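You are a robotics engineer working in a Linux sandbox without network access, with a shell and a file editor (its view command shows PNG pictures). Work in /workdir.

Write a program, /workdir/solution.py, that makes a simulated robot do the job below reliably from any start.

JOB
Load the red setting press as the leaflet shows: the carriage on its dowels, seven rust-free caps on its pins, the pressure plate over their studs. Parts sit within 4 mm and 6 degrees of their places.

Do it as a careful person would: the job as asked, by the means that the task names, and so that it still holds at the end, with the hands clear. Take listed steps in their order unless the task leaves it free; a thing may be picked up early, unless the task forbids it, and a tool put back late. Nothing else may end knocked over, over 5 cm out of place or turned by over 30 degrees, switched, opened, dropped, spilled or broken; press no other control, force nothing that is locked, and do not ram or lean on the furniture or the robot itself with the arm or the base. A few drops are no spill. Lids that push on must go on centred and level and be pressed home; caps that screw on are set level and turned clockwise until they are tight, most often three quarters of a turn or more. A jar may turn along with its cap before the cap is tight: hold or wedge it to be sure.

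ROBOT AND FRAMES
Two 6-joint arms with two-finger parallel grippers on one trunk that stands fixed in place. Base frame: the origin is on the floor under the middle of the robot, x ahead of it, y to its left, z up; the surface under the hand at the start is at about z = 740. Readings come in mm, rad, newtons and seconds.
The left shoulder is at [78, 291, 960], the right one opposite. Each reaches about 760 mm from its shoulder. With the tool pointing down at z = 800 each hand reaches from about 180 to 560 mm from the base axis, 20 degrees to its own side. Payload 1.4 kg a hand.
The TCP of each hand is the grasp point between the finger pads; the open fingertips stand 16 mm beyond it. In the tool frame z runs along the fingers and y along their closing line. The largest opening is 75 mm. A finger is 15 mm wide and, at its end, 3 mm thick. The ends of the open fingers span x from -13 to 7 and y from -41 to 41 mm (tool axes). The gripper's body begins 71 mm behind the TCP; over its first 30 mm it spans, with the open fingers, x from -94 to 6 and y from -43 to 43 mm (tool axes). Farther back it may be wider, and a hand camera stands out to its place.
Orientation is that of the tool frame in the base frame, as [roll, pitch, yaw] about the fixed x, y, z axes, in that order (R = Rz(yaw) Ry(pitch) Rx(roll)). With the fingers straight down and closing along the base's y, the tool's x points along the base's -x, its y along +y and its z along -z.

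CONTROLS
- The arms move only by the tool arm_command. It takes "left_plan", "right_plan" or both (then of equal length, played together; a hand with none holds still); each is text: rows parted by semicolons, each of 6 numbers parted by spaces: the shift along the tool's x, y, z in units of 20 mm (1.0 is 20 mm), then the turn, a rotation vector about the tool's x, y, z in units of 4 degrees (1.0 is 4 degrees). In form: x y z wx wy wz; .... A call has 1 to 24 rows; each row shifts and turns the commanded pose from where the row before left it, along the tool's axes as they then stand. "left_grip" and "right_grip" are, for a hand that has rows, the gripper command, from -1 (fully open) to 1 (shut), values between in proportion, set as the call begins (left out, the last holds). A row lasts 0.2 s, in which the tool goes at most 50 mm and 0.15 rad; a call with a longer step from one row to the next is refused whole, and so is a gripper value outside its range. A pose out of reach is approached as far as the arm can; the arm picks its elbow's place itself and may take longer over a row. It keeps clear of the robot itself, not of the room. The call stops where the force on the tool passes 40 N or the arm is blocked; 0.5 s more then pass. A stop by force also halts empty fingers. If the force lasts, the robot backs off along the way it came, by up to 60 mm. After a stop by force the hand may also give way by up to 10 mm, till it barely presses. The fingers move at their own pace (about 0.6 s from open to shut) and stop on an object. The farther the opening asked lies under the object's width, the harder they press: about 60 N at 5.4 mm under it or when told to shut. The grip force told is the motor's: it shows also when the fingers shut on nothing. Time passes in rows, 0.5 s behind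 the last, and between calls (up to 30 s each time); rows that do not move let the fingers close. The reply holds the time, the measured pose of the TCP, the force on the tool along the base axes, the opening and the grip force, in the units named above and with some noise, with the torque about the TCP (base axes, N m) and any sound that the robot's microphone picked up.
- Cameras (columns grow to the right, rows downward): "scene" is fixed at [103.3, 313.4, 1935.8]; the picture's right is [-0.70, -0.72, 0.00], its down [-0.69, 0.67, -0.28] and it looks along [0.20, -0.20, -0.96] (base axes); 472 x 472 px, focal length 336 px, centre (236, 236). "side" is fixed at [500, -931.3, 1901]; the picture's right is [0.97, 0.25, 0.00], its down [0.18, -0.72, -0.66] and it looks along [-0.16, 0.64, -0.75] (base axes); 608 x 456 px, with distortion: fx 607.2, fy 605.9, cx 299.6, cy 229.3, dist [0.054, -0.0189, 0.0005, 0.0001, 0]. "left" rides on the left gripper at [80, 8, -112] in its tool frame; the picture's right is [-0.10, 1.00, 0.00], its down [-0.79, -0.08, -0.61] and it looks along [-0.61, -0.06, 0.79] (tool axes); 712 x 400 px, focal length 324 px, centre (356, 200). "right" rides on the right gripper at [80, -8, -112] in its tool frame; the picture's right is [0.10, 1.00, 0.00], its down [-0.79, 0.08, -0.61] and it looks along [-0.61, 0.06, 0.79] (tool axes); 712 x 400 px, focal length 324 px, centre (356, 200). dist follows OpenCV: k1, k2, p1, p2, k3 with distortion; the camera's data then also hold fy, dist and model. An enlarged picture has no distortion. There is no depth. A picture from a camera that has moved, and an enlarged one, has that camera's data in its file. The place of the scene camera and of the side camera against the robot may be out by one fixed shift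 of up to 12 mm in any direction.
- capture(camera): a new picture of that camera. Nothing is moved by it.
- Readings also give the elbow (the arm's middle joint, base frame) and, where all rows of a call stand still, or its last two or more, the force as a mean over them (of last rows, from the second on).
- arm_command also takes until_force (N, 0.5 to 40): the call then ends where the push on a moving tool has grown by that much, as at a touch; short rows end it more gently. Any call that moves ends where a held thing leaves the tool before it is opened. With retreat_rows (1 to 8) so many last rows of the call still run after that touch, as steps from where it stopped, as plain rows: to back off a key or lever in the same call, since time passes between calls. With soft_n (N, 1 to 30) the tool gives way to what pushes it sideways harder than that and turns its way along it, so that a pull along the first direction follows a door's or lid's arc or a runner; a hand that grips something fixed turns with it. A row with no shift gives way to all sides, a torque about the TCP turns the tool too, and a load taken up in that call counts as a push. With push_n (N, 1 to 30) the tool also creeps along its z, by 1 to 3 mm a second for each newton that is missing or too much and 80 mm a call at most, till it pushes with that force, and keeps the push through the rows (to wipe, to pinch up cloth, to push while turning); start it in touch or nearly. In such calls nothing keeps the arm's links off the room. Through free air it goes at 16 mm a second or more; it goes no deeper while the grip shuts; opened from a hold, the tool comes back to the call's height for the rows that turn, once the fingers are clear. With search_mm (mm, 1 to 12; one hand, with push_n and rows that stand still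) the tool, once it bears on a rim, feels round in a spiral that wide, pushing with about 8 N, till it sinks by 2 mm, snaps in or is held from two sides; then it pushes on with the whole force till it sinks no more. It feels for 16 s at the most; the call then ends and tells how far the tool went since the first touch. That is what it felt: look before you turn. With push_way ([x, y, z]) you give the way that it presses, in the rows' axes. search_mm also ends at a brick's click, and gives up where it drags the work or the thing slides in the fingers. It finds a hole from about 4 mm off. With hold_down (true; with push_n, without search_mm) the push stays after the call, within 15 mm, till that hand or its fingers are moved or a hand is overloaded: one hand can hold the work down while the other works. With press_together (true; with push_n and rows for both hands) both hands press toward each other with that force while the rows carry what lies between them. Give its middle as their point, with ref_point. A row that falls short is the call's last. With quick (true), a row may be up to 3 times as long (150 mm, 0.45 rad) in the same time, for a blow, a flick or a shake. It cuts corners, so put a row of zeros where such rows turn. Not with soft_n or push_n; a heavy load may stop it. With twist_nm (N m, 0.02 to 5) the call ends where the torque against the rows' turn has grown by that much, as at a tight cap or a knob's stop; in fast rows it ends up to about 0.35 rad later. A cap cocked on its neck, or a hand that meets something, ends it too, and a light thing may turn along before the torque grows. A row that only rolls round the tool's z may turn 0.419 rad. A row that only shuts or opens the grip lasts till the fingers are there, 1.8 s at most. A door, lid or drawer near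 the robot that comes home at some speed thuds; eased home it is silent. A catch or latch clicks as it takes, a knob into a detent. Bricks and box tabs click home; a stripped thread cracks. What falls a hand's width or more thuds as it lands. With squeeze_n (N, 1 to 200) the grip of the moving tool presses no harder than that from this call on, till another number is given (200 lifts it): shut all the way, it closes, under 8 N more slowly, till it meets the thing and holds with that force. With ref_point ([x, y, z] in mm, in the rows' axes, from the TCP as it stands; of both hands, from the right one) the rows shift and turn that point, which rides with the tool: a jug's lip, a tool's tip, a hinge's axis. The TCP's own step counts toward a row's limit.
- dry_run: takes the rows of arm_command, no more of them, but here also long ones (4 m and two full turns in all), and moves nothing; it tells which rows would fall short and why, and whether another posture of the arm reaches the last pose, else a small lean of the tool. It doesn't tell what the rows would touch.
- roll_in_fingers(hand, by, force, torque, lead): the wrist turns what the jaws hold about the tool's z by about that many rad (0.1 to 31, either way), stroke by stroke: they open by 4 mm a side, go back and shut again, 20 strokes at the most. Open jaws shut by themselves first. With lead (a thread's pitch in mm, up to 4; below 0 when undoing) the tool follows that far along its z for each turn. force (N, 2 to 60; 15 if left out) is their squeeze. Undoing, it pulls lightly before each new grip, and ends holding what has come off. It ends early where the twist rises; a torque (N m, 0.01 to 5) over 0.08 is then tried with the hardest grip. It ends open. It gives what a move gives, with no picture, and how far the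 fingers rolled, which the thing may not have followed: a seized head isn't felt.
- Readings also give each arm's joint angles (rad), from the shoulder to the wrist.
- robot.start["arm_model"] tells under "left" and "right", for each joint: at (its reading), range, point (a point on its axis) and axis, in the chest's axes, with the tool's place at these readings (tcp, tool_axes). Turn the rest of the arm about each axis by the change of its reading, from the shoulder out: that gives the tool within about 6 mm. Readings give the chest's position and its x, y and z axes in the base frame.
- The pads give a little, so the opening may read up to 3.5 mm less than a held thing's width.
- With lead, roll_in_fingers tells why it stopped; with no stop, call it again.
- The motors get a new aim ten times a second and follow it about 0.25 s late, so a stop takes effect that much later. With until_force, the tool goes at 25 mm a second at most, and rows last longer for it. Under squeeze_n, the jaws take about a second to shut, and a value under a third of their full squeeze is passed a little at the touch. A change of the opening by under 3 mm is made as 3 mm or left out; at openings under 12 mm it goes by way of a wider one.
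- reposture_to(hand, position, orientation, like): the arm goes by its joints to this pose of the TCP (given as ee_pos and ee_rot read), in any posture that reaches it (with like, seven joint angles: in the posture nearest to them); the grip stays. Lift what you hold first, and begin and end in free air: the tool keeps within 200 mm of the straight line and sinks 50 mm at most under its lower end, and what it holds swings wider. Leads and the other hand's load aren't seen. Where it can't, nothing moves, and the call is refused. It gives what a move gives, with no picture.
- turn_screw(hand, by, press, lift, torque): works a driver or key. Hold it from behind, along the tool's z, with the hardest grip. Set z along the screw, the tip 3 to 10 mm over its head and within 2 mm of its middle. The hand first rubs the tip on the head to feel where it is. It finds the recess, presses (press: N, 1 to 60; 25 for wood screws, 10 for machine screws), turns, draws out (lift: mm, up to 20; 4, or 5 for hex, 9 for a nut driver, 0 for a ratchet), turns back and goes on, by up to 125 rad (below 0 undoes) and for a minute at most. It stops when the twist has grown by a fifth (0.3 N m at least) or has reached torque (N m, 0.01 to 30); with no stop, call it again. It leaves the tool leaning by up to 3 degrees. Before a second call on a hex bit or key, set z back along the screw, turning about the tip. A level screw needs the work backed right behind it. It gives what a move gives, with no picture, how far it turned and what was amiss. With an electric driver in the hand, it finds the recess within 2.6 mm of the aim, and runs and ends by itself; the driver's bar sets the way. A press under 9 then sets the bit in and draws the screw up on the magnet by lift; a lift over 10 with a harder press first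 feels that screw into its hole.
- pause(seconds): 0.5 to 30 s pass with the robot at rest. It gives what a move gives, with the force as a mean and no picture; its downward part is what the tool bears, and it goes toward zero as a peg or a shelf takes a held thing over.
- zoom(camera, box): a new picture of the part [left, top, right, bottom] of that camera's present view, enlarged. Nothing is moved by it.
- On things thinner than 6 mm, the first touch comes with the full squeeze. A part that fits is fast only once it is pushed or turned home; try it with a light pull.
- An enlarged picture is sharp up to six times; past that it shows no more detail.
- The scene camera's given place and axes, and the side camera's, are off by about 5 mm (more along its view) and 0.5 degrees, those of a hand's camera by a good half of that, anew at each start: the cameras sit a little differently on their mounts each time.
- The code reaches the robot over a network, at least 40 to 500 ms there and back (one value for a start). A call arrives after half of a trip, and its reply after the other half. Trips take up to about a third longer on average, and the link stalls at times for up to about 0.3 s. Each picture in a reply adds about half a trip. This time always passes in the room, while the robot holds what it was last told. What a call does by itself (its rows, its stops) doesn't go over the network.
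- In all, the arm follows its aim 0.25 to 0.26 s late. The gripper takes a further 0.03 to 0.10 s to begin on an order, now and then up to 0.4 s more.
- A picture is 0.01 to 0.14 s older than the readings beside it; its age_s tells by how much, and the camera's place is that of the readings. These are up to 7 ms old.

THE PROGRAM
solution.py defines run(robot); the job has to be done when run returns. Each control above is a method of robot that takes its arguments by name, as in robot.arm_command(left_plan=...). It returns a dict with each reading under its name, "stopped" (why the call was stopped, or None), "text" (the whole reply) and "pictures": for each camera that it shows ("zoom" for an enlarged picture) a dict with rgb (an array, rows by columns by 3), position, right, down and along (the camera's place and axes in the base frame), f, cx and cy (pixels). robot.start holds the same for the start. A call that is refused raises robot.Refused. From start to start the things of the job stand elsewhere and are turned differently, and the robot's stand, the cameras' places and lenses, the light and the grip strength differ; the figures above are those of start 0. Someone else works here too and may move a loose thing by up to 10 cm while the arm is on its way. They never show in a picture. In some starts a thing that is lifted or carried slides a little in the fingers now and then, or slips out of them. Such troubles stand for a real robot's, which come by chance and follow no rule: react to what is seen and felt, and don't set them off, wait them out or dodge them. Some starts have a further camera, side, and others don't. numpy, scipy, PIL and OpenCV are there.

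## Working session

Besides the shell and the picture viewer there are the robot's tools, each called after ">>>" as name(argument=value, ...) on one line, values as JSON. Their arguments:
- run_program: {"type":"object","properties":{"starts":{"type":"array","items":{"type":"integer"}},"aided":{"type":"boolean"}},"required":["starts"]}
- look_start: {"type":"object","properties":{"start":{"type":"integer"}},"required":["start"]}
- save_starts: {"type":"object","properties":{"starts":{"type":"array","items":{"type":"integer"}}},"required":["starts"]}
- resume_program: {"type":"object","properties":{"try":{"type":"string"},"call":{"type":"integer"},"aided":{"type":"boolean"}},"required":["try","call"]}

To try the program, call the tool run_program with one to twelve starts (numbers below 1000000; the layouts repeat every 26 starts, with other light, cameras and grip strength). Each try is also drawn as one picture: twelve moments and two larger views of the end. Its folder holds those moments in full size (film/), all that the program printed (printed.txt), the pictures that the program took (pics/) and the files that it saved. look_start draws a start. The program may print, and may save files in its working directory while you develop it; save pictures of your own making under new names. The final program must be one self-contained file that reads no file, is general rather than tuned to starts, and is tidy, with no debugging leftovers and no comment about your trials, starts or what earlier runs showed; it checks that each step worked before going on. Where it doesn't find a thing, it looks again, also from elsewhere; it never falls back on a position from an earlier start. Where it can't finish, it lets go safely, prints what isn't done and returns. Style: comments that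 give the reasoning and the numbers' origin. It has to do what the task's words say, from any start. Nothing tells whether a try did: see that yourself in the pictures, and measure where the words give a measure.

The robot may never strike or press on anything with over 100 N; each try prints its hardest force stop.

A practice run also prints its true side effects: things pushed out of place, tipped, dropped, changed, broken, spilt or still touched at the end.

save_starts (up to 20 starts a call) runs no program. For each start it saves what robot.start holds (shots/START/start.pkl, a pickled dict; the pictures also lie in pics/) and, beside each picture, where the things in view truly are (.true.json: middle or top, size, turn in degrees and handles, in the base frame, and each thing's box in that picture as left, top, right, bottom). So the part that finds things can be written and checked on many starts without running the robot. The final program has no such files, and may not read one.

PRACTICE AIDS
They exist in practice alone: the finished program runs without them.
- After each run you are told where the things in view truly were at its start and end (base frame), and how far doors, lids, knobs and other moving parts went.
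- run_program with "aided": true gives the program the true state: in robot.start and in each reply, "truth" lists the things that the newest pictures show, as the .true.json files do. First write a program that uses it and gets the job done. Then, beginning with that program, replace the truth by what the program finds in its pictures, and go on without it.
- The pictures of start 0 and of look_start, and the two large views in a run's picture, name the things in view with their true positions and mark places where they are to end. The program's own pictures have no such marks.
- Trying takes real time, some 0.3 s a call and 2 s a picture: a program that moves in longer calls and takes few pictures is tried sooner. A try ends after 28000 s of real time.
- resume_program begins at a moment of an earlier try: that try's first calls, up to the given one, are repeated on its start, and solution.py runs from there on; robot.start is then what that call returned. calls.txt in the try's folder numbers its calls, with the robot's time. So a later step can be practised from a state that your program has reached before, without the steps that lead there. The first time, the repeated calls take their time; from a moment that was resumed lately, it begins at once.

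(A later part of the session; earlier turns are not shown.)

```bash
cd /workdir; ls; ls src dev; wc -l src/*.py; cat dev/build.sh; cat dev/x_soft.py
```

```text
dev
pics
runs
shots
show.py
solution.py
src
src_v1
src_v2
src_v3
start0
dev:
ba.py
base.py
base2.py
build.sh
crop.py
ed.py
env.py
fit0.py
layouts.py
mont.py
pics.py
pmodel.py
rect.py
s.sh
t_ba.py
t_ekf.py
t_err.py
t_err2.py
t_fall.py
t_fall2.py
t_fall3.py
t_fallen.py
t_hard.py
t_plan.py
t_press.py
t_rows.py
t_scan.py
t_score.py
t_tilt.py
x_debug.py
x_drop.py
x_soft.py
x_step.py
x_survey.py

src:
a_geom.py
b_shapes.py
c_things.py
d_vision.py
e_belief.py
f_arm.py
g_plan.py
h_world.py
i_job.py
  145 src/a_geom.py
  107 src/b_shapes.py
  124 src/c_things.py
  194 src/d_vision.py
   78 src/e_belief.py
  152 src/f_arm.py
  241 src/g_plan.py
  305 src/h_world.py
  503 src/i_job.py
 1849 total
#!/bin/bash
# usage: build.sh [extra dev files]
cd /workdir; cat src/[a-z]_*.py "$@" > solution.py; python3 -c "import ast;ast.parse(open('solution.py').read())" && wc -l solution.py

# ---- test: a gentler grip on standing caps
def _open(self,gap):
    return self.wait(**{self.hand+"_grip":1-gap/(OPEN/2)},**({'squeeze_n':DBG.get('sq',200)} if gap==0 else {}))
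Arm.open=_open
_wrap(Job,'take',lambda s,a,t,*x:DBG.update(sq=15 if t.kind=='cap' and not t.fallen() else 200))
```

```bash
cd /workdir; cat src/a_*.py src/b_*.py src/c_*.py
```

```text
import collections
import contextlib
import functools
import itertools
import math

import cv2
import numpy as np
from scipy.spatial import ConvexHull
from scipy.spatial.distance import cdist
from scipy.spatial.transform import Rotation

# ======================================================================================
# Frames.  Lengths are in mm, angles in rad; a pose is a 4 x 4 matrix.
# ======================================================================================
DEG = math.pi / 180
UP = np.array([0.0, 0.0, 1.0])
HANDS = ("left", "right")


def pose(p=(0, 0, 0), R=None):
    T = np.eye(4)
    T[:3, 3] = p
    if R is not None:
        T[:3, :3] = R
    return T


def inv(T):
    return pose(-T[:3, :3].T @ T[:3, 3], T[:3, :3].T)


def apply(T, P):
    return np.asarray(P, float) @ T[:3, :3].T + T[:3, 3]


def turn(v):
    return cv2.Rodrigues(np.asarray(v, float))[0]


def turn_vector(R):
    return Rotation.from_matrix(R).as_rotvec()


def rot_z(a):
    return turn([0.0, 0.0, a])


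def flat(x, y, z, yaw=0.0):
    """Pose of a thing that stands upright."""
    return pose((x, y, z), rot_z(yaw))


def yaw_of(T):
    return math.atan2(T[1, 0], T[0, 0])


def lean_of(T):
    return math.acos(min(1.0, max(-1.0, T[2, 2])))


def wrap(a, period=2 * math.pi):
    return (a + period / 2) % period - period / 2


def unit(v):
    return v / np.maximum(np.linalg.norm(v, axis=-1, keepdims=True), 1e-9)


def nudge(T, d):
    """T shifted by d[:3] and turned by d[3:] about its own origin, both along the outer axes."""
    return pose(T[:3, 3] + d[:3], turn(d[3:]) @ T[:3, :3])


def offset(A, B):
    """The d for which nudge(A, d) is B."""
    return np.r_[B[:3, 3] - A[:3, 3], turn_vector(B[:3, :3] @ A[:3, :3].T)]


def shifted(T, v):
    T = np.array(T)
    T[..., :3, 3] += v
    return T


def tool_axes(heading, tilt):
    """Fingers down with the camera at the back, then swung forward by tilt, toward heading.
    The closing line stays level, so an upright round thing can be held at any tilt."""
    return rot_z(heading) @ turn([0.0, -tilt, 0.0]) @ np.diag([-1.0, 1.0, -1.0])


# ======================================================================================
# Arm kinematics.  Link sizes and joint ranges are those of robot.start["arm_model"].
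# Joints here: azimuth, shoulder, elbow, wrist pitch, wrist swing, roll (the last two 0 when straight).
# ======================================================================================
ARM_BASE = {"left": np.array([60.0, 300.0, 960.0]), "right": np.array([60.0, -300.0, 960.0])}
SHOULDER_OUT, UPPER_ARM, FOREARM, FOREARM_BEND = 20.0, 264.0, 252.3, 0.2398
WRIST_LINK, TCP_ALONG, TCP_ASIDE = 74.0, 166.2, 44.3
JOINT_LOW = np.array([-2.58, -1.536, 0.035, -1.536, -1.536, -2.059])
JOINT_HIGH = np.array([2.58, 2.059, 3.054, 1.536, 1.536, 2.059])


def forward(hand, q):
    """Tool pose, a point on each joint's axis, and those axes; q may be an array of postures."""
    q = np.moveaxis(q, -1, 0)[..., None]
    out = np.cos(q[0]) * (1, 0, 0) + np.sin(q[0]) * (0, 1, 0)
    side = np.cos(q[0]) * (0, 1, 0) - np.sin(q[0]) * (1, 0, 0)
    way = lambda a: np.sin(a) * out + np.cos(a) * UP
    pitch = q[1] + q[2] + q[3]
    base = ARM_BASE[hand] + 0 * out
    shoulder = base + SHOULDER_OUT * out
    elbow = shoulder + UPPER_ARM * way(q[1])
    wrist = elbow + FOREARM * way(q[1] + q[2] - FOREARM_BEND)
    knuckle = wrist + WRIST_LINK * way(pitch)
    x0 = way(pitch + math.pi / 2)
    z = np.cos(q[4]) * way(pitch) + np.sin(q[4]) * side
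    y0 = np.cos(q[4]) * side - np.sin(q[4]) * way(pitch)
    x = np.cos(q[5]) * x0 + np.sin(q[5]) * y0
    y = np.cos(q[5]) * y0 - np.sin(q[5]) * x0
    T = np.tile(np.eye(4), x.shape[:-1] + (1, 1))
    T[..., :3, :] = np.stack([x, y, z, knuckle + TCP_ALONG * z + TCP_ASIDE * x], -1)
    return (T, np.stack([base, shoulder, elbow, wrist, knuckle, knuckle], -2),
            np.stack([UP + 0 * out, side, side, side, -x0, z], -2))


def inverse(hand, T):
    """Joint angles (elbow up) for tool poses; where the links are too short, the elbow comes out straight."""
    x, _, z, tcp = np.moveaxis(np.asarray(T)[..., :3, :], -1, 0)
    k = tcp - TCP_ALONG * z - TCP_ASIDE * x - ARM_BASE[hand]
    azimuth = np.arctan2(k[..., 1], k[..., 0])
    outward = lambda v: v[..., 0] * np.cos(azimuth) + v[..., 1] * np.sin(azimuth)
    sideways = lambda v: v[..., 1] * np.cos(azimuth) - v[..., 0] * np.sin(azimuth)
    swing = np.arcsin(np.clip(sideways(z), -1, 1))
    pitch = np.arctan2(outward(z), z[..., 2]) % (2 * math.pi)
    r = outward(k) - SHOULDER_OUT - WRIST_LINK * np.sin(pitch)
    h = k[..., 2] - WRIST_LINK * np.cos(pitch)
    c = np.clip((r * r + h * h - UPPER_ARM ** 2 - FOREARM ** 2) / (2 * UPPER_ARM * FOREARM), -1, 1)
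    shoulder = np.arctan2(r, h) - np.arctan2(FOREARM * np.sqrt(1 - c * c), UPPER_ARM + FOREARM * c)
    elbow = np.arccos(c) + FOREARM_BEND
    roll = np.arctan2(
        np.cos(swing) * sideways(x) - np.sin(swing) * (np.sin(pitch) * outward(x) + np.cos(pitch) * x[..., 2]),
        np.cos(pitch) * outward(x) - np.sin(pitch) * x[..., 2])
    return np.stack([azimuth, shoulder, elbow, pitch - shoulder - elbow, swing, roll], -1)




# ======================================================================================
# Shapes.  A shape has edges (to be matched with pictures) and convex solids (which hide
# edges and which the arm must keep clear of), all in its own frame.
# ======================================================================================
class Solid:
    """The convex hull of some points, kept as half spaces."""

    def __init__(self, points):
        self.points = points = np.asarray(points, float)
        planes = ConvexHull(points).equations
        planes = planes[np.unique(np.round(planes, 3) + 0.0, axis=0, return_index=True)[1]]
        self.n, self.d = planes[:, :3], planes[:, 3]
        self.low, self.high = points.min(0), points.max(0)
        self.middle = (self.low + self.high) / 2
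        self.radius = np.linalg.norm(points - self.middle, axis=1).max()

    def distance(self, P):
        """Signed distance; round corners it comes out a little short, which is the safe side."""
        return (P @ self.n.T + self.d).max(-1)

    def hides(self, eye, P, grow):
        """Which points P lie behind the solid (made larger by grow) as seen from eye."""
        ray = P - eye
        t = np.clip(ray @ (self.middle - eye) / (ray * ray).sum(1), 0, 1)
        near = np.linalg.norm(eye + t[:, None] * ray - self.middle, axis=1) < self.radius + 2 * abs(grow)
        hidden = np.zeros(len(P), bool)
        if near.any():
            rate = ray[near] @ self.n.T
            rate[np.abs(rate) < 1e-9] = 1e-9
            cut = -(self.n @ eye + self.d - grow) / rate
            enter = np.where(rate < 0, cut, 0.0).max(1)
            leave = np.where(rate > 0, cut, 1.0).min(1)
            hidden[near] = enter < leave
        return hidden


def box_points(x, y, z):
    return [(a, b, c) for a in x for b in y for c in z]


def ring_points(centre, profile, n=12):
    a = np.arange(n) * 2 * math.pi / n
    return np.vstack([np.c_[centre[0] + r * np.cos(a), centre[1] + r * np.sin(a), np.full(n, z)] for r, z in profile])


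def hexagon(radius):
    return [(radius * math.cos(a), radius * math.sin(a)) for a in (30 + 60 * np.arange(6)) * DEG]


class Shape:
    def __init__(self, spacing):
        self.spacing = spacing
        self.points, self.steps = np.zeros((0, 3)), np.zeros((0, 3))
        self.cones, self.bends, self.solids = [], [], []

    def line(self, *corners):
        for a, b in zip(np.array(corners, float), np.array(corners[1:], float)):
            n = max(1, round(np.linalg.norm(b - a) / self.spacing))
            self._add(a + np.outer(np.arange(n) + 0.5, b - a) / n, np.tile((b - a) / n, (n, 1)))

    def circle(self, centre, r, z):
        self._add(*self._ring(centre, r, z))

    def lathe(self, centre, profile, rims=()):
        """A convex turned body; profile is (radius, height) from below, rims are its sharp rings."""
        self.cones += [(*centre, *a, *b) for a, b in zip(profile, profile[1:])]
        self.solids.append(Solid(ring_points(centre, profile)))
        for i in rims:
            self.circle(centre, *profile[i])
        for i in set(range(1, len(profile) - 1)) - set(rims):
            points, steps = self._ring(centre, *profile[i])
            out = np.cross(unit(steps), UP)
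            faces = [out * (b[1] - a[1]) - UP * (b[0] - a[0]) for a, b in (profile[i - 1:i + 1], profile[i:i + 2])]
            self.bends.append((points, steps, *faces))

    def block(self, points):
        self.solids.append(Solid(points))

    def _ring(self, centre, r, z):
        n = max(12, round(2 * math.pi * r / self.spacing))
        a = np.arange(n) * 2 * math.pi / n
        return ring_points(centre, [(r, z)], n), np.c_[-np.sin(a), np.cos(a), 0 * a] * 2 * math.pi * r / n

    def _add(self, points, steps):
        self.points, self.steps = np.vstack([self.points, points]), np.vstack([self.steps, steps])

    def edges(self, eye):
        """Edge samples and their steps: the sharp edges, and the turned bodies' outlines seen from eye."""
        points, steps = [self.points], [self.steps]
        for x, y, r0, z0, r1, z1 in self.cones:
            graze = (r0 + (r1 - r0) / (z1 - z0) * (eye[2] - z0)) / max(math.hypot(eye[0] - x, eye[1] - y), 1e-6)
            if abs(graze) >= 1:
                continue
            n = max(1, round(math.hypot(r1 - r0, z1 - z0) / self.spacing))
            for sign in (-1, 1):
                a = math.atan2(eye[1] - y, eye[0] - x) + sign * math.acos(graze)
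                start = np.array([x + r0 * math.cos(a), y + r0 * math.sin(a), z0])
                step = np.array([(r1 - r0) * math.cos(a), (r1 - r0) * math.sin(a), z1 - z0]) / n
                points.append(start + np.outer(np.arange(n) + 0.5, step))
                steps.append(np.tile(step, (n, 1)))
        for ring, step, below, above in self.bends:
            outline = ((eye - ring) * below).sum(1) * ((eye - ring) * above).sum(1) < 0
            points.append(ring[outline])
            steps.append(step[outline])
        return np.vstack(points), np.vstack(steps)


# ======================================================================================
# The things.  Their sizes are measured in the hand cameras' pictures.  Each frame has its
# origin in the middle of the thing's underside; the press's lies on the table under the centre
# pin's place, with x toward its rear and y toward its left.
# ======================================================================================
TABLE = 740.0
BED, DOWEL_TOP, COLLAR, PIN_TOP = 34.0, 52.0, 13.0, 59.0
CAP_RADIUS, CAP_MIDDLE, CAP_SHOULDER, CAP_TOP, STUD_RADIUS = 18.5, 33.0, 62.7, 77.6, 7.5
TRAY_HALF, TRAY_FLOOR = (131.0, 68.0), 6.0
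PINS = [(0.0, 0.0)] + hexagon(50.0)


def press_shape():
    s = Shape(4.0)
    front, head, rear, inner, outer, base = -105.6, 141.7, 273.0, 139.5, 151.4, 22.0
    for x, y, z in (((-80, 88), (-88, 88), (base, BED)),                  # bed
                    ((head, rear), (-outer, outer), (251, 276)),          # head
                    ((177, 228), (-25, 25), (276, 390))):                 # cylinder
        s.line(*[(x[i], y[j], z[1]) for i, j in ((0, 0), (1, 0), (1, 1), (0, 1), (0, 0))])
        s.block(box_points(x, y, z))
    s.block(box_points((front, rear), (-outer, outer), (0, base)))
    s.block(box_points((rear - 12, rear), (-outer, outer), (0, 251)))
    s.block(ring_points((200, 0), [(56, 160), (56, 251)]))                # ram
    s.block(box_points((185, 220), (-150, -25), (276, 380)))              # room for the hose
    s.line((front, -outer, 0), (front, outer, 0))
    s.line((front, -inner, base), (front, inner, base))
    for k in (-1, 1):
        s.lathe((52, 66 * k), [(3, BED), (3, DOWEL_TOP)], [1])
        s.circle((-68.3, 76.8 * k), 4, BED)                               # screw heads
        s.circle((-90.4, 116.1 * k), 5, base + 0.5)
        s.circle((113, 116.1 * k), 5, base + 0.5)
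        s.block([(x, y * k, z) for y in (inner, outer)                    # side wall
                 for x, z in ((front, 0), (front, 85), (head, 251), (rear, 251), (rear, 0))])
        for y in (inner, outer):
            s.line((front, y * k, base), (front, y * k, 85), (head, y * k, 251))
        s.line((front, inner * k, 85), (front, outer * k, 85))
        s.line((front, outer * k, 0), (rear, outer * k, 0), (rear, outer * k, 276))
        s.line((front, inner * k, base), (rear - 12, inner * k, base))
        s.line(*[(x, 128.4 * k, z) for x, z in ((218.6, 61.3), (-56, 61.3), (-56, 71.8), (218.6, 71.8))])
        s.block(box_points((-56, 218.6), (129 * k, inner * k), (61.3, 71.8)))     # lamp strip
        s.line(*[(x, y * k, 29) for x, y in ((240, 52.1), (94, 52.1), (94, 64.3), (240, 64.3))])   # rail
        s.block(ring_points((205, 82 * k), [(9, base), (9, 251)], 6))     # post
    return s


def carriage_shape():
    s = Shape(2.5)
    rim = [(68, -78), (68, 78), (-12, 78), (-68, 40), (-68, -40), (-12, -78)]
    s.line(*[(*c, 5) for c in rim + rim[:1]])
    s.block([(*c, z) for c in rim for z in (0, 5)])
    for k in (-1, 1):
        s.circle((52, 66 * k), 5, 5)
    for c in PINS:
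        s.lathe(c, [(17.8, 5), (17.8, COLLAR)], [0, 1])
        s.lathe(c, [(13.7, COLLAR), (13.7, 37.7), (5.4, PIN_TOP)], [1, 2])
    return s


def plate_shape():
    s = Shape(2.5)
    s.lathe((0, 0), [(68, 0), (68, 6.5)], [1])
    for c in PINS[1:]:
        s.circle(c, 9.6, 6.5)
    s.lathe((0, 0), [(14.8, 7), (14.8, 34), (14, 36)], [0])
    return s


def cap_shape():
    s = Shape(2.0)
    s.lathe((0, 0), [(CAP_RADIUS, 0), (CAP_RADIUS, 52), (15.7, 58.6), (10.3, CAP_SHOULDER)], [0])
    s.lathe((0, 0), [(STUD_RADIUS, CAP_SHOULDER), (STUD_RADIUS, CAP_TOP)], [0, 1])
    return s


def tray_shape():
    s = Shape(4.0)
    x, y = TRAY_HALF
    for z in (0, 30):
        s.line((-x, -y, z), (x, -y, z), (x, y, z), (-x, y, z), (-x, -y, z))
    s.block(box_points((-x, x), (-y, y), (0, 30)))
    return s


def bench_shape():
    """What stands round the press, in the press's frame; it is only kept clear of."""
    s = Shape(4.0)
    s.block(box_points((-228, 468), (-548, 652), (-40, 0)))               # table top
    s.block(box_points((468, 600), (-1000, 1000), (-40, 900)))            # wall
    s.block([(x, y, z) for y in (190, 625) for x, z in ((200, 0), (330, 320), (468, 320), (468, 0))])   # leaflet
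    s.block(box_points((265, 445), (-385, -255), (0, 25)))                # calculator
    s.block(box_points((355, 445), (-525, -435), (0, 260)))               # radio
    s.block(box_points((-228, 468), (-1000, -585), (-40, 80)))            # the next bench with its crate
    return s


def trunk_shape():
    """The board that carries the arms and the mast behind it, in the base frame."""
    s = Shape(4.0)
    s.block(box_points((-100, 141), (-448, 448), (800, 870)))
    s.block(box_points((-80, 10), (-40, 40), (870, 2000)))
    return s


# A finger's cross sections in the tool frame: z, least x, thickness.  Its straight edge is at x = 6.
FINGER = np.array([(16, -7.5, 3), (-11, -32, 7.6), (-45, -70, 22), (-64, -94, 28)])


@functools.cache
def gripper_shape(gap):
    s = Shape(2.5)
    for k in (-1, 1):
        y = lambda t: k * (gap / 2 + t)
        s.line((-53.7, y(2.6), -36), (-7.5, y(0.1), 15.6), (5.9, y(0), 15.6), (5.9, y(2.9), 15.6),
               (5.9, y(7.65), -11), (5.9, y(21.9), -45))
        for pair in zip(FINGER, FINGER[1:]):
            s.block([p for z, x, t in pair for p in box_points((x, 6), (y(0), y(t)), (z,))])
    s.block(box_points((-94, 6), (-80, 80), (-100, -64)))
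    return s


SHAPES = {"press": press_shape(), "carriage": carriage_shape(), "plate": plate_shape(), "cap": cap_shape(),
          "tray": tray_shape(), "bench": bench_shape(), "trunk": trunk_shape()}
```

```bash
cd /workdir; cat src/d_*.py src/e_*.py src/f_*.py
```

```text
# ======================================================================================
# Vision: a shape's edges are laid onto the edges of a picture.
# ======================================================================================
def camera_pose(data):
    axes = np.array([data["right"], data["down"], data["along"]], float).T
    return pose(data["position"], Rotation.from_matrix(axes).as_matrix())


class Picture:
    def __init__(self, data, camera):
        self.camera, self.rgb = camera, np.ascontiguousarray(data["rgb"][..., :3])
        self.f, self.centre = data["f"], np.array([data["cx"], data["cy"]])
        if np.any(data.get("dist", 0)):
            lens = lambda fy: np.array([[self.f, 0, data["cx"] - 0.5], [0, fy, data["cy"] - 0.5], [0, 0, 1]])
            self.rgb = cv2.undistort(self.rgb, lens(data.get("fy", self.f)), np.array(data["dist"], float),
                                     None, lens(self.f))
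        self.size = np.array(self.rgb.shape[1::-1])
        self.image = cv2.GaussianBlur(self.rgb.astype(np.float32), (0, 0), 0.7)
        # Most of a picture is plain, so its median slope is its grain; an edge has to stand out from that.
        self.faint = 1.2 + 2.0 * float(np.median(np.sqrt((self.slope(1, 0) ** 2).mean(2))))
        self._maps = {}

    def slope(self, *way):
        return cv2.Sobel(self.image, -1, *way) / 8

    def pixels(self, Q):
        return self.centre + self.f * Q[..., :2] / np.maximum(Q[..., 2:], 1.0)

    def shows(self, Q, border=3):
        u = self.pixels(Q)
        return (Q[..., 2] > 20) & (u > border).all(-1) & (u < self.size - border).all(-1)

    def edge_strength(self, u, normals, blur):
        """How much edge with these normals lies near the pixels u (last but one axis: the samples)."""
        if not self._maps:
            x, y = self.slope(1, 0), self.slope(0, 1)
            g = np.array([((x * math.cos(a) + y * math.sin(a)) ** 2).mean(2) for a in np.arange(8) * math.pi / 8])
            g = 255 * g / (g + 2 * self.faint ** 2)
            self._maps[0] = np.maximum(g - np.roll(g, 4, 0), 0).astype(np.uint8)     # texture, strong both ways, cancels
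        if blur not in self._maps:
            self._maps[blur] = np.array([np.pad(cv2.GaussianBlur(m, (0, 0), blur), 1) for m in self._maps[0]])
        way = np.round(np.arctan2(normals[:, 1], normals[:, 0]) * 8 / math.pi).astype(int) % 8
        v = np.clip(u + 1, 0, self.size + 1).astype(np.int32)
        return self._maps[blur][way, v[..., 1], v[..., 0]]

    def crossings(self, u, normals, reach):
        """Offsets and strengths (0 to 1) of the edges that cross each normal within reach pixels."""
        along = np.arange(-reach - 1, reach + 1.01, 0.5)
        profile = 0
        for aside in range(-2, 3):
            at = u[:, None] - 0.5 + along[:, None] * normals[:, None] + aside * normals[:, None, ::-1] * (1, -1)
            profile = profile + cv2.remap(self.image, at.astype(np.float32), None, cv2.INTER_LINEAR,
                                          borderMode=cv2.BORDER_REPLICATE) / 5
        slope = np.sqrt(((profile[:, 2:] - profile[:, :-2]) ** 2).mean(2))
        a, b, c = slope[:, :-2], slope[:, 1:-1], slope[:, 2:]
        peak = (b > a) & (b >= c)
        return (along[2:-2] + peak * 0.25 * (a - c) / np.minimum(a - 2 * b + c, -1e-6),
                peak * b ** 2 / (b ** 2 + self.faint ** 2))


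def unhidden(Q, blockers):
    """Which points of the camera's frame no blocker (shape, pose in that frame, growth) hides."""
    free = np.ones(len(Q), bool)
    for shape, X, grow in blockers:
        back = inv(X)
        local = apply(back, Q)
        for solid in shape.solids:
            i = np.flatnonzero(free)
            free[i[solid.hides(back[:3, 3], local[i], grow)]] = False
    return free


class Outline:
    """The edge samples that a picture should show of a shape at the pose X in the camera's frame."""

    def __init__(self, picture, shape, X, blockers=(), border=3):
        self.picture = picture
        points, steps = shape.edges(inv(X)[:3, 3])
        Q = apply(X, points)
        keep = unhidden(Q, [(shape, X, -0.5)])
        whole = keep.sum()
        keep &= picture.shows(Q, border)
        keep[keep] = unhidden(Q[keep], blockers)
        self.points, self.steps, self.share = points[keep], steps[keep], keep.sum() / max(whole, 1)
        self.put(X)

    def put(self, X):
        """Pixels, normals, weights (one for 4 pixels of edge) and the pixels' rates for a nudge of X."""
        self.X, Q, half = X, apply(X, self.points), self.steps @ X[:3, :3].T / 2
        self.u = self.picture.pixels(Q)
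        run = self.picture.pixels(Q + half) - self.picture.pixels(Q - half)
        self.normals = unit(run)[:, ::-1] * (-1, 1)
        self.weights = np.minimum(1.0, np.linalg.norm(run, axis=1) / 4)
        depth = np.maximum(Q[:, 2, None, None], 1.0)
        shift = (np.eye(2, 3) - Q[:, :2, None] * UP / depth) * self.picture.f / depth
        self.rates = np.concatenate([shift, np.cross((Q - X[:3, 3])[:, None], shift)], 2)

    def guesses(self, spread):
        """The few best poses on a grid over 3 sigma of spread, and the grid's step in pixels."""
        root = np.linalg.cholesky(spread)
        moves = self.rates @ root
        size, ways = np.linalg.eigh(np.einsum("nij,nik->jk", moves, moves) / len(moves))
        size, step = np.sqrt(np.maximum(size, 1e-9)), 2.0
        while np.prod(2 * np.round(3 * size / step) + 1) > 12000:
            step += 1.0
        axes = [np.arange(-n, n + 1) * step / s for n, s in zip(np.round(3 * size / step), size)]
        grid = np.stack(np.meshgrid(*axes), -1).reshape(-1, 6)
        grid = grid[np.linalg.norm(grid, axis=1) < 3.6]
        some = slice(None, None, 1 + len(moves) // 250)
        merit = np.concatenate([
            self.picture.edge_strength(self.u[some] + np.tensordot(part, moves[some] @ ways, (1, 2)),
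                                       self.normals[some], 0.6 * step) @ self.weights[some]
            for part in np.array_split(grid, 1 + len(grid) // 1000)])
        merit *= 1 - 0.01 * (grid ** 2).sum(1)
        found = []
        while len(found) < 4 and merit.max() > 0.6 * (found[0][0] if found else 0):
            best = grid[merit.argmax()]
            found.append((merit.max(), nudge(self.X, root @ ways @ best)))
            merit[np.linalg.norm((grid - best) * size, axis=1) < 2.1 * step] = 0
        return [X for _, X in found] or [self.X], step

    def settle(self, prior, spread, widths):
        """Pulls the samples onto the picture's edges, with a catch range (pixels) that narrows."""
        stiffness = np.linalg.inv(spread)
        for width in widths:
            at, strength = self.picture.crossings(self.u, self.normals, int(3 * width) + 1)
            J, d, back = np.einsum("ni,nij->nj", self.normals, self.rates), np.zeros(6), offset(prior, self.X)
            for _ in range(4):
                near = strength * np.exp(-0.5 * ((at - (J @ d)[:, None]) / width) ** 2)
                total = near.sum(1) + 1e-9
                miss = (near * at).sum(1) / total
                pull = J.T * (self.weights * total / (total + 0.15) / width ** 2)
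                d = np.linalg.solve(pull @ J + stiffness, pull @ miss - stiffness @ back)
            self.put(nudge(self.X, d))
        # score: the share of the outline that lies on an edge; info and rest: what the picture alone says.
        self.score = float(near.max(1) @ self.weights / self.weights.sum())
        self.info = pull @ J + np.diag([1e-5] * 3 + [1e-1] * 3)
        self.rest = np.linalg.solve(self.info, pull @ (miss - J @ d))
        return self


def fit(picture, shape, X, spread, blockers):
    """The best Outline near the pose X, which is known to the covariance spread; None if too little shows."""
    first = Outline(picture, shape, X, blockers)
    if first.weights.sum() < 15:
        return None
    guesses, step = first.guesses(spread)
    best = None
    for guess in guesses:
        first.put(guess)
        first.settle(X, spread, [w for w in (7, 5, 3.5, 2.5, 1.7) if w <= step])
        again = Outline(picture, shape, first.X, blockers)
        if again.weights.sum() >= 15:
            again.settle(X, spread, (1.3, 1.0, 1.0))
            d = offset(X, again.X)
            again.surprise = float(d @ np.linalg.solve(spread, d))
            again.merit = again.score - 0.005 * again.surprise
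            if best is None or again.merit > best.merit:
                best = again
    return best


def scan(picture, shape, places, step, stances, count):
    """Merits and poses of the likeliest ways for a shape to rest on places (step mm apart) in these stances."""
    view = inv(picture.camera.world())
    places = places[picture.shows(apply(view, places), 0)]
    if not len(places):
        return []
    distance = np.linalg.norm(apply(view, places), axis=1).mean()
    blur = max(2.0, round(0.5 * step * picture.f / distance))
    merit, best = np.zeros(len(places)), np.zeros(len(places), int)
    # Within a tile of a tenth of the distance the outline keeps its form.
    tiles = np.unique(np.round(places / (0.1 * distance)), axis=0, return_inverse=True)[1].ravel()
    for tile in range(tiles.max() + 1):
        i = np.flatnonzero(tiles == tile)
        middle = places[i].mean(0)
        for k, stance in enumerate(stances):
            o = Outline(picture, shape, view @ shifted(stance, middle), border=-1e4)
            some = slice(None, None, 1 + len(o.u) // 120)
            if len(o.u) < 10:
                continue
            Q = apply(o.X, o.points[some]) + ((places[i] - middle) @ view[:3, :3].T)[:, None]
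            m = picture.edge_strength(picture.pixels(Q), o.normals[some], blur) @ o.weights[some]
            m /= o.weights[some].sum()
            best[i] = np.where(m > merit[i], k, best[i])
            merit[i] = np.maximum(m, merit[i])
    found = []
    while len(found) < count and merit.max() > 0:
        i = merit.argmax()
        found.append((merit[i], shifted(stances[best[i]], places[i])))
        merit[np.linalg.norm(places - places[i], axis=1) < 22] = 0
    return found


# ======================================================================================
# Belief: one Kalman filter over the arms' errors, the cameras' places and the things' poses.
# Only relative poses are ever seen, so they have to share one covariance.
# ======================================================================================
def skew(p):
    return np.cross(np.eye(3), p)


class Belief:
    def __init__(self):
        self.P, self.parts = np.zeros((0, 0)), []

    def add(self, part, sigma):
        part.index = len(self.P) + np.arange(len(sigma))
        self.P = np.pad(self.P, (0, len(sigma)))
        self.parts.append(part)
        self.forget(part.index, sigma)

    def forget(self, index, sigma, keep=0.0):
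        self.P[index] *= keep
        self.P[:, index] *= keep
        self.P[index, index] += (1 - keep ** 2) * np.square(sigma)

    def seen_from(self, camera, frame):
        """A frame's pose in a camera's frame, and its rates for the state."""
        C, T = camera.world(), frame.world()
        J = frame.twists() - camera.twists()
        return inv(C) @ T, np.vstack([C[:3, :3].T @ (J[:3] - skew(T[:3, 3]) @ J[3:]), C[:3, :3].T @ J[3:]])

    def predict(self, camera, frame):
        X, H = self.seen_from(camera, frame)
        return X, H @ self.P @ H.T + np.diag(np.square([0.3] * 3 + [0.002] * 3))

    def measure(self, camera, frame, outline):
        # Neighbouring samples share their errors, and the shapes are only good to 0.2 mm and 0.1 degree.
        noise = 3 * np.linalg.inv(outline.info) + np.diag(np.square([0.2] * 3 + [0.1 * DEG] * 3))
        done = np.zeros(len(self.P))
        for _ in range(3):
            X, H = self.seen_from(camera, frame)
            gain = self.P @ H.T @ np.linalg.inv(H @ self.P @ H.T + noise)
            change = gain @ (offset(X, outline.X) + outline.rest + H @ done)
            for part in self.parts:
                part.shift((change - done)[part.index])
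            done = change
        self.P = self.P - gain @ H @ self.P
        self.P = (self.P + self.P.T) / 2


class Frame:
    """An uncertain pose: in the base frame, or in the tool frame of the arm that it rides on."""

    def __init__(self, belief, T, sigma, arm=None):
        self.belief, self.T, self.arm = belief, T, arm
        belief.add(self, sigma)

    def put(self, T, sigma, arm=None):
        self.T, self.arm = T, arm
        self.belief.forget(self.index, sigma)

    def shift(self, d):
        self.T = nudge(self.T, d)

    def world(self):
        return self.arm.tool() @ self.T if self.arm else self.T

    def twists(self):
        """The frame's motion (shift at the base's origin, turn) for each number of the state."""
        J = self.arm.twists() if self.arm else np.zeros((6, len(self.belief.P)))
        R = self.arm.tool()[:3, :3] if self.arm else np.eye(3)
        J[:, self.index] = np.block([[R, skew(self.world()[:3, 3]) @ R], [0 * R, R]])
        return J


def sigma(shift, height, lean, yaw):
    """Standard deviations of a pose, from mm and degrees."""
    return np.array([shift, shift, height, lean * DEG, lean * DEG, yaw * DEG])


# ======================================================================================
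# An arm.  Its readings are out by a few degrees in each joint; the belief holds that error as a
# lasting part and a small part (play, sag) that is forgotten as the arm moves.
# ======================================================================================
JOINT_ERROR = np.array([1.3, 1.3, 1.3, 3.0, 3.0, 3.5]) * DEG
PLAY = np.r_[np.array([0.15, 0.2, 0.2, 0.3, 0.3, 0.3]) * DEG, 0.6, 0.6, 0.6]
OPEN = 75.0
TOUCH, PRESSING = 15.0, 22.0        # N; the joints' friction explains neither such a rise, nor such a force at rest


class Trouble(Exception):
    """A step did not go as planned; the job looks again and tries anew."""


class Arm:
    def __init__(self, robot, hand, belief):
        self.robot, self.hand, self.belief = robot, hand, belief
        self.error, self.q = np.zeros(15), None
        self.load = self.holds = None        # what it carries, and by which part
        belief.add(self, np.r_[JOINT_ERROR, PLAY])
        self.note(robot.start)
        self.aim = self.read()        # the commanded pose, which the rows move on
        self.mount = inv(self.read()) @ camera_pose(robot.start["pictures"][hand])
        self.camera = Frame(belief, self.mount, sigma(3, 3, 0.3, 0.3), self)
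        self.fingers = Frame(belief, np.eye(4), sigma(0.2, 0.2, 0.1, 0.1), self)

    def note(self, reply):
        self.gap, self.force = reply[self.hand + "_finger_gap"], np.array(reply[self.hand + "_force"])
        self.reads(pose(reply[self.hand + "_ee_pos"],
                        Rotation.from_euler("xyz", reply[self.hand + "_ee_rot"]).as_matrix()))

    def reads(self, T):
        q = inverse(self.hand, T)
        if self.q is not None:
            self.loosen(math.exp(-np.linalg.norm(q - self.q) / 0.7))
        self.q = q

    def loosen(self, keep):
        self.belief.forget(self.index[6:], PLAY, keep)
        self.error[6:] *= keep

    def shift(self, d):
        self.error = self.error + d

    def read(self):
        return forward(self.hand, self.q)[0]

    def joints(self):
        return self.q + self.error[:6] + self.error[6:12]

    def tool(self):
        """Where the tool truly is, as far as is known."""
        return shifted(forward(self.hand, self.joints())[0], self.error[12:])

    def twists(self):
        _, points, axes = forward(self.hand, self.joints())
        J = np.zeros((6, len(self.belief.P)))
        J[:, self.index] = np.hstack([np.hstack([np.cross(points, axes), axes]).T] * 2 + [np.eye(6, 3)])
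        return J

    def readings_for(self, T):
        """The joint readings at which the tool truly is at T."""
        return inverse(self.hand, shifted(T, -self.error[12:])) - self.error[:6] - self.error[6:12]

    def command(self, rows, **options):
        """Plays rows (shift and turn along the tool's axes); returns why it was stopped, if it was."""
        plan = "; ".join(" ".join(f"{v:.4f}" for v in np.r_[row[:3] / 20, row[3:] / (4 * DEG)]) for row in rows)
        try:
            reply = self.robot.arm_command(**{self.hand + "_plan": plan}, **options)
        except self.robot.Refused as refusal:
            raise Trouble(f"a move was refused ({refusal})") from refusal
        self.note(reply)
        stopped = reply["stopped"] or ("out of reach" if "out of reach" in reply["text"] else None)
        for row in rows:
            self.aim = self.aim @ pose(row[:3], turn(row[3:]))
        if stopped or "push_n" in options:
            self.aim = self.read()
        return stopped

    def follow(self, path, pace=30.0, **options):
        """Goes through the true poses of path at pace mm a row; returns why it was stopped, if it was."""
        goals = list(forward(self.hand, self.readings_for(path))[0])
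        while goals:
            # Rows reckoned from the reading keep the command's lead, which makes up for sag.  A large lead means
            # that a joint is held, though, and would throw the hand off its path once that is free; it is dropped.
            lead = offset(self.read(), self.aim)
            at, rows = self.read() if np.linalg.norm(lead * (1, 1, 1, 250, 250, 250)) < 20 else self.aim, []
            while goals and len(rows) < 22:
                d = offset(at, goals[0])
                n = math.ceil(max(np.linalg.norm(d[:3]) / pace, np.linalg.norm(d[3:]) / 0.13, 0.5))
                rows.append((d.reshape(2, 3) @ at[:3, :3]).ravel() / n)
                at = nudge(at, d / n)
                if n == 1:
                    goals.pop(0)
            stopped = self.command(rows + [np.zeros(6)] * (0 if goals else 2), **options)
            if stopped:
                return stopped
        return None

    def go(self, T, within=1.0, pace=15.0, **options):
        """Goes straight to T, to within so many mm sideways and about twice that in height.  Each move
        comes to rest some 0.6 mm off by chance, so small misses are only half made up for."""
        for _ in range(10):
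            d = offset(self.tool(), T)
            miss = max(np.linalg.norm(d[:2]), abs(d[2]) / 1.8, np.linalg.norm(d[3:]) / (0.7 * DEG))
            if miss < within:
                return None
            stopped = self.follow([nudge(self.tool(), d * (1.0 if miss > 2.0 else 0.6))], pace, **options)
            if stopped or np.linalg.norm(self.force) > PRESSING:
                return stopped or "it presses on something"
        return "it does not get there" if miss > within + 2 else None

    def wait(self, **options):
        return self.command([np.zeros(6)] * 5, **options)

    def open(self, gap):
        return self.wait(**{self.hand + "_grip": 1 - gap / (OPEN / 2)})

    def picture(self):
        data = self.robot.capture(camera=self.hand)["pictures"][self.hand]
        self.reads(camera_pose(data) @ inv(self.mount))
        return Picture(data, self.camera)


def hand_balls(gap):
    """The gripper as balls (x, y, z, radius) in the tool frame; points where it has to get into gaps."""
    balls = []
    for z in (16, 11, 5, -2, -11, -20, -30, -41, -52, -64):
        x0, t = (np.interp(-z, -FINGER[:, 0], FINGER[:, i]) for i in (1, 2))
        xs = np.linspace(x0, 6, 2 + int((6 - x0) / (7 if z > -25 else 16)))
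        balls += [(x, k * (gap / 2 + y), z, 0) for x in xs for y in (0, t) for k in (-1, 1)]
    balls += [(x, y, -77, 14) for x in np.linspace(-82, -6, 5) for y in (-31, -10, 10, 31)]            # body
    balls += [(x, y, z, 1) for x in np.linspace(-94, 6, 6) for y in (-43, 43) for z in (-64, -90)]
    balls += [(-44, 0, z, 32) for z in (-105, -125, -145)]                                             # housing
    balls += [(86 + 0.79 * a - 0.61 * b, y, -120 + 0.61 * a + 0.79 * b, 8)                             # camera
              for a, y, b in box_points((-17, 17), (-17, 17), (-7, 7))]
    return np.array(balls + [(87, 0, -118, 25), (50, 0, -118, 14), (20, 0, -118, 14)])                 # its bracket


def link_balls(points, axes):
    """Forearm, wrist and their motors as balls, about 5 mm fatter than they are, for an array of postures."""
    _, _, elbow, wrist, knuckle, _ = np.moveaxis(points, 1, 0)
    centres = [elbow + s * (wrist - elbow) for s in np.linspace(0, 1, 7)]
    centres += [(wrist + knuckle) / 2] + [knuckle + s * axes[:, 4] for s in (0, 22, 44)]
    return np.dstack([np.stack(centres, 1), np.tile([55] + [48] * 6 + [46, 39, 39, 39], (len(points), 1))])


def thing_balls(shape):
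    points = np.vstack([solid.points for solid in shape.solids] + [shape.points[::4]])
    return np.c_[points, np.zeros(len(points))]
```

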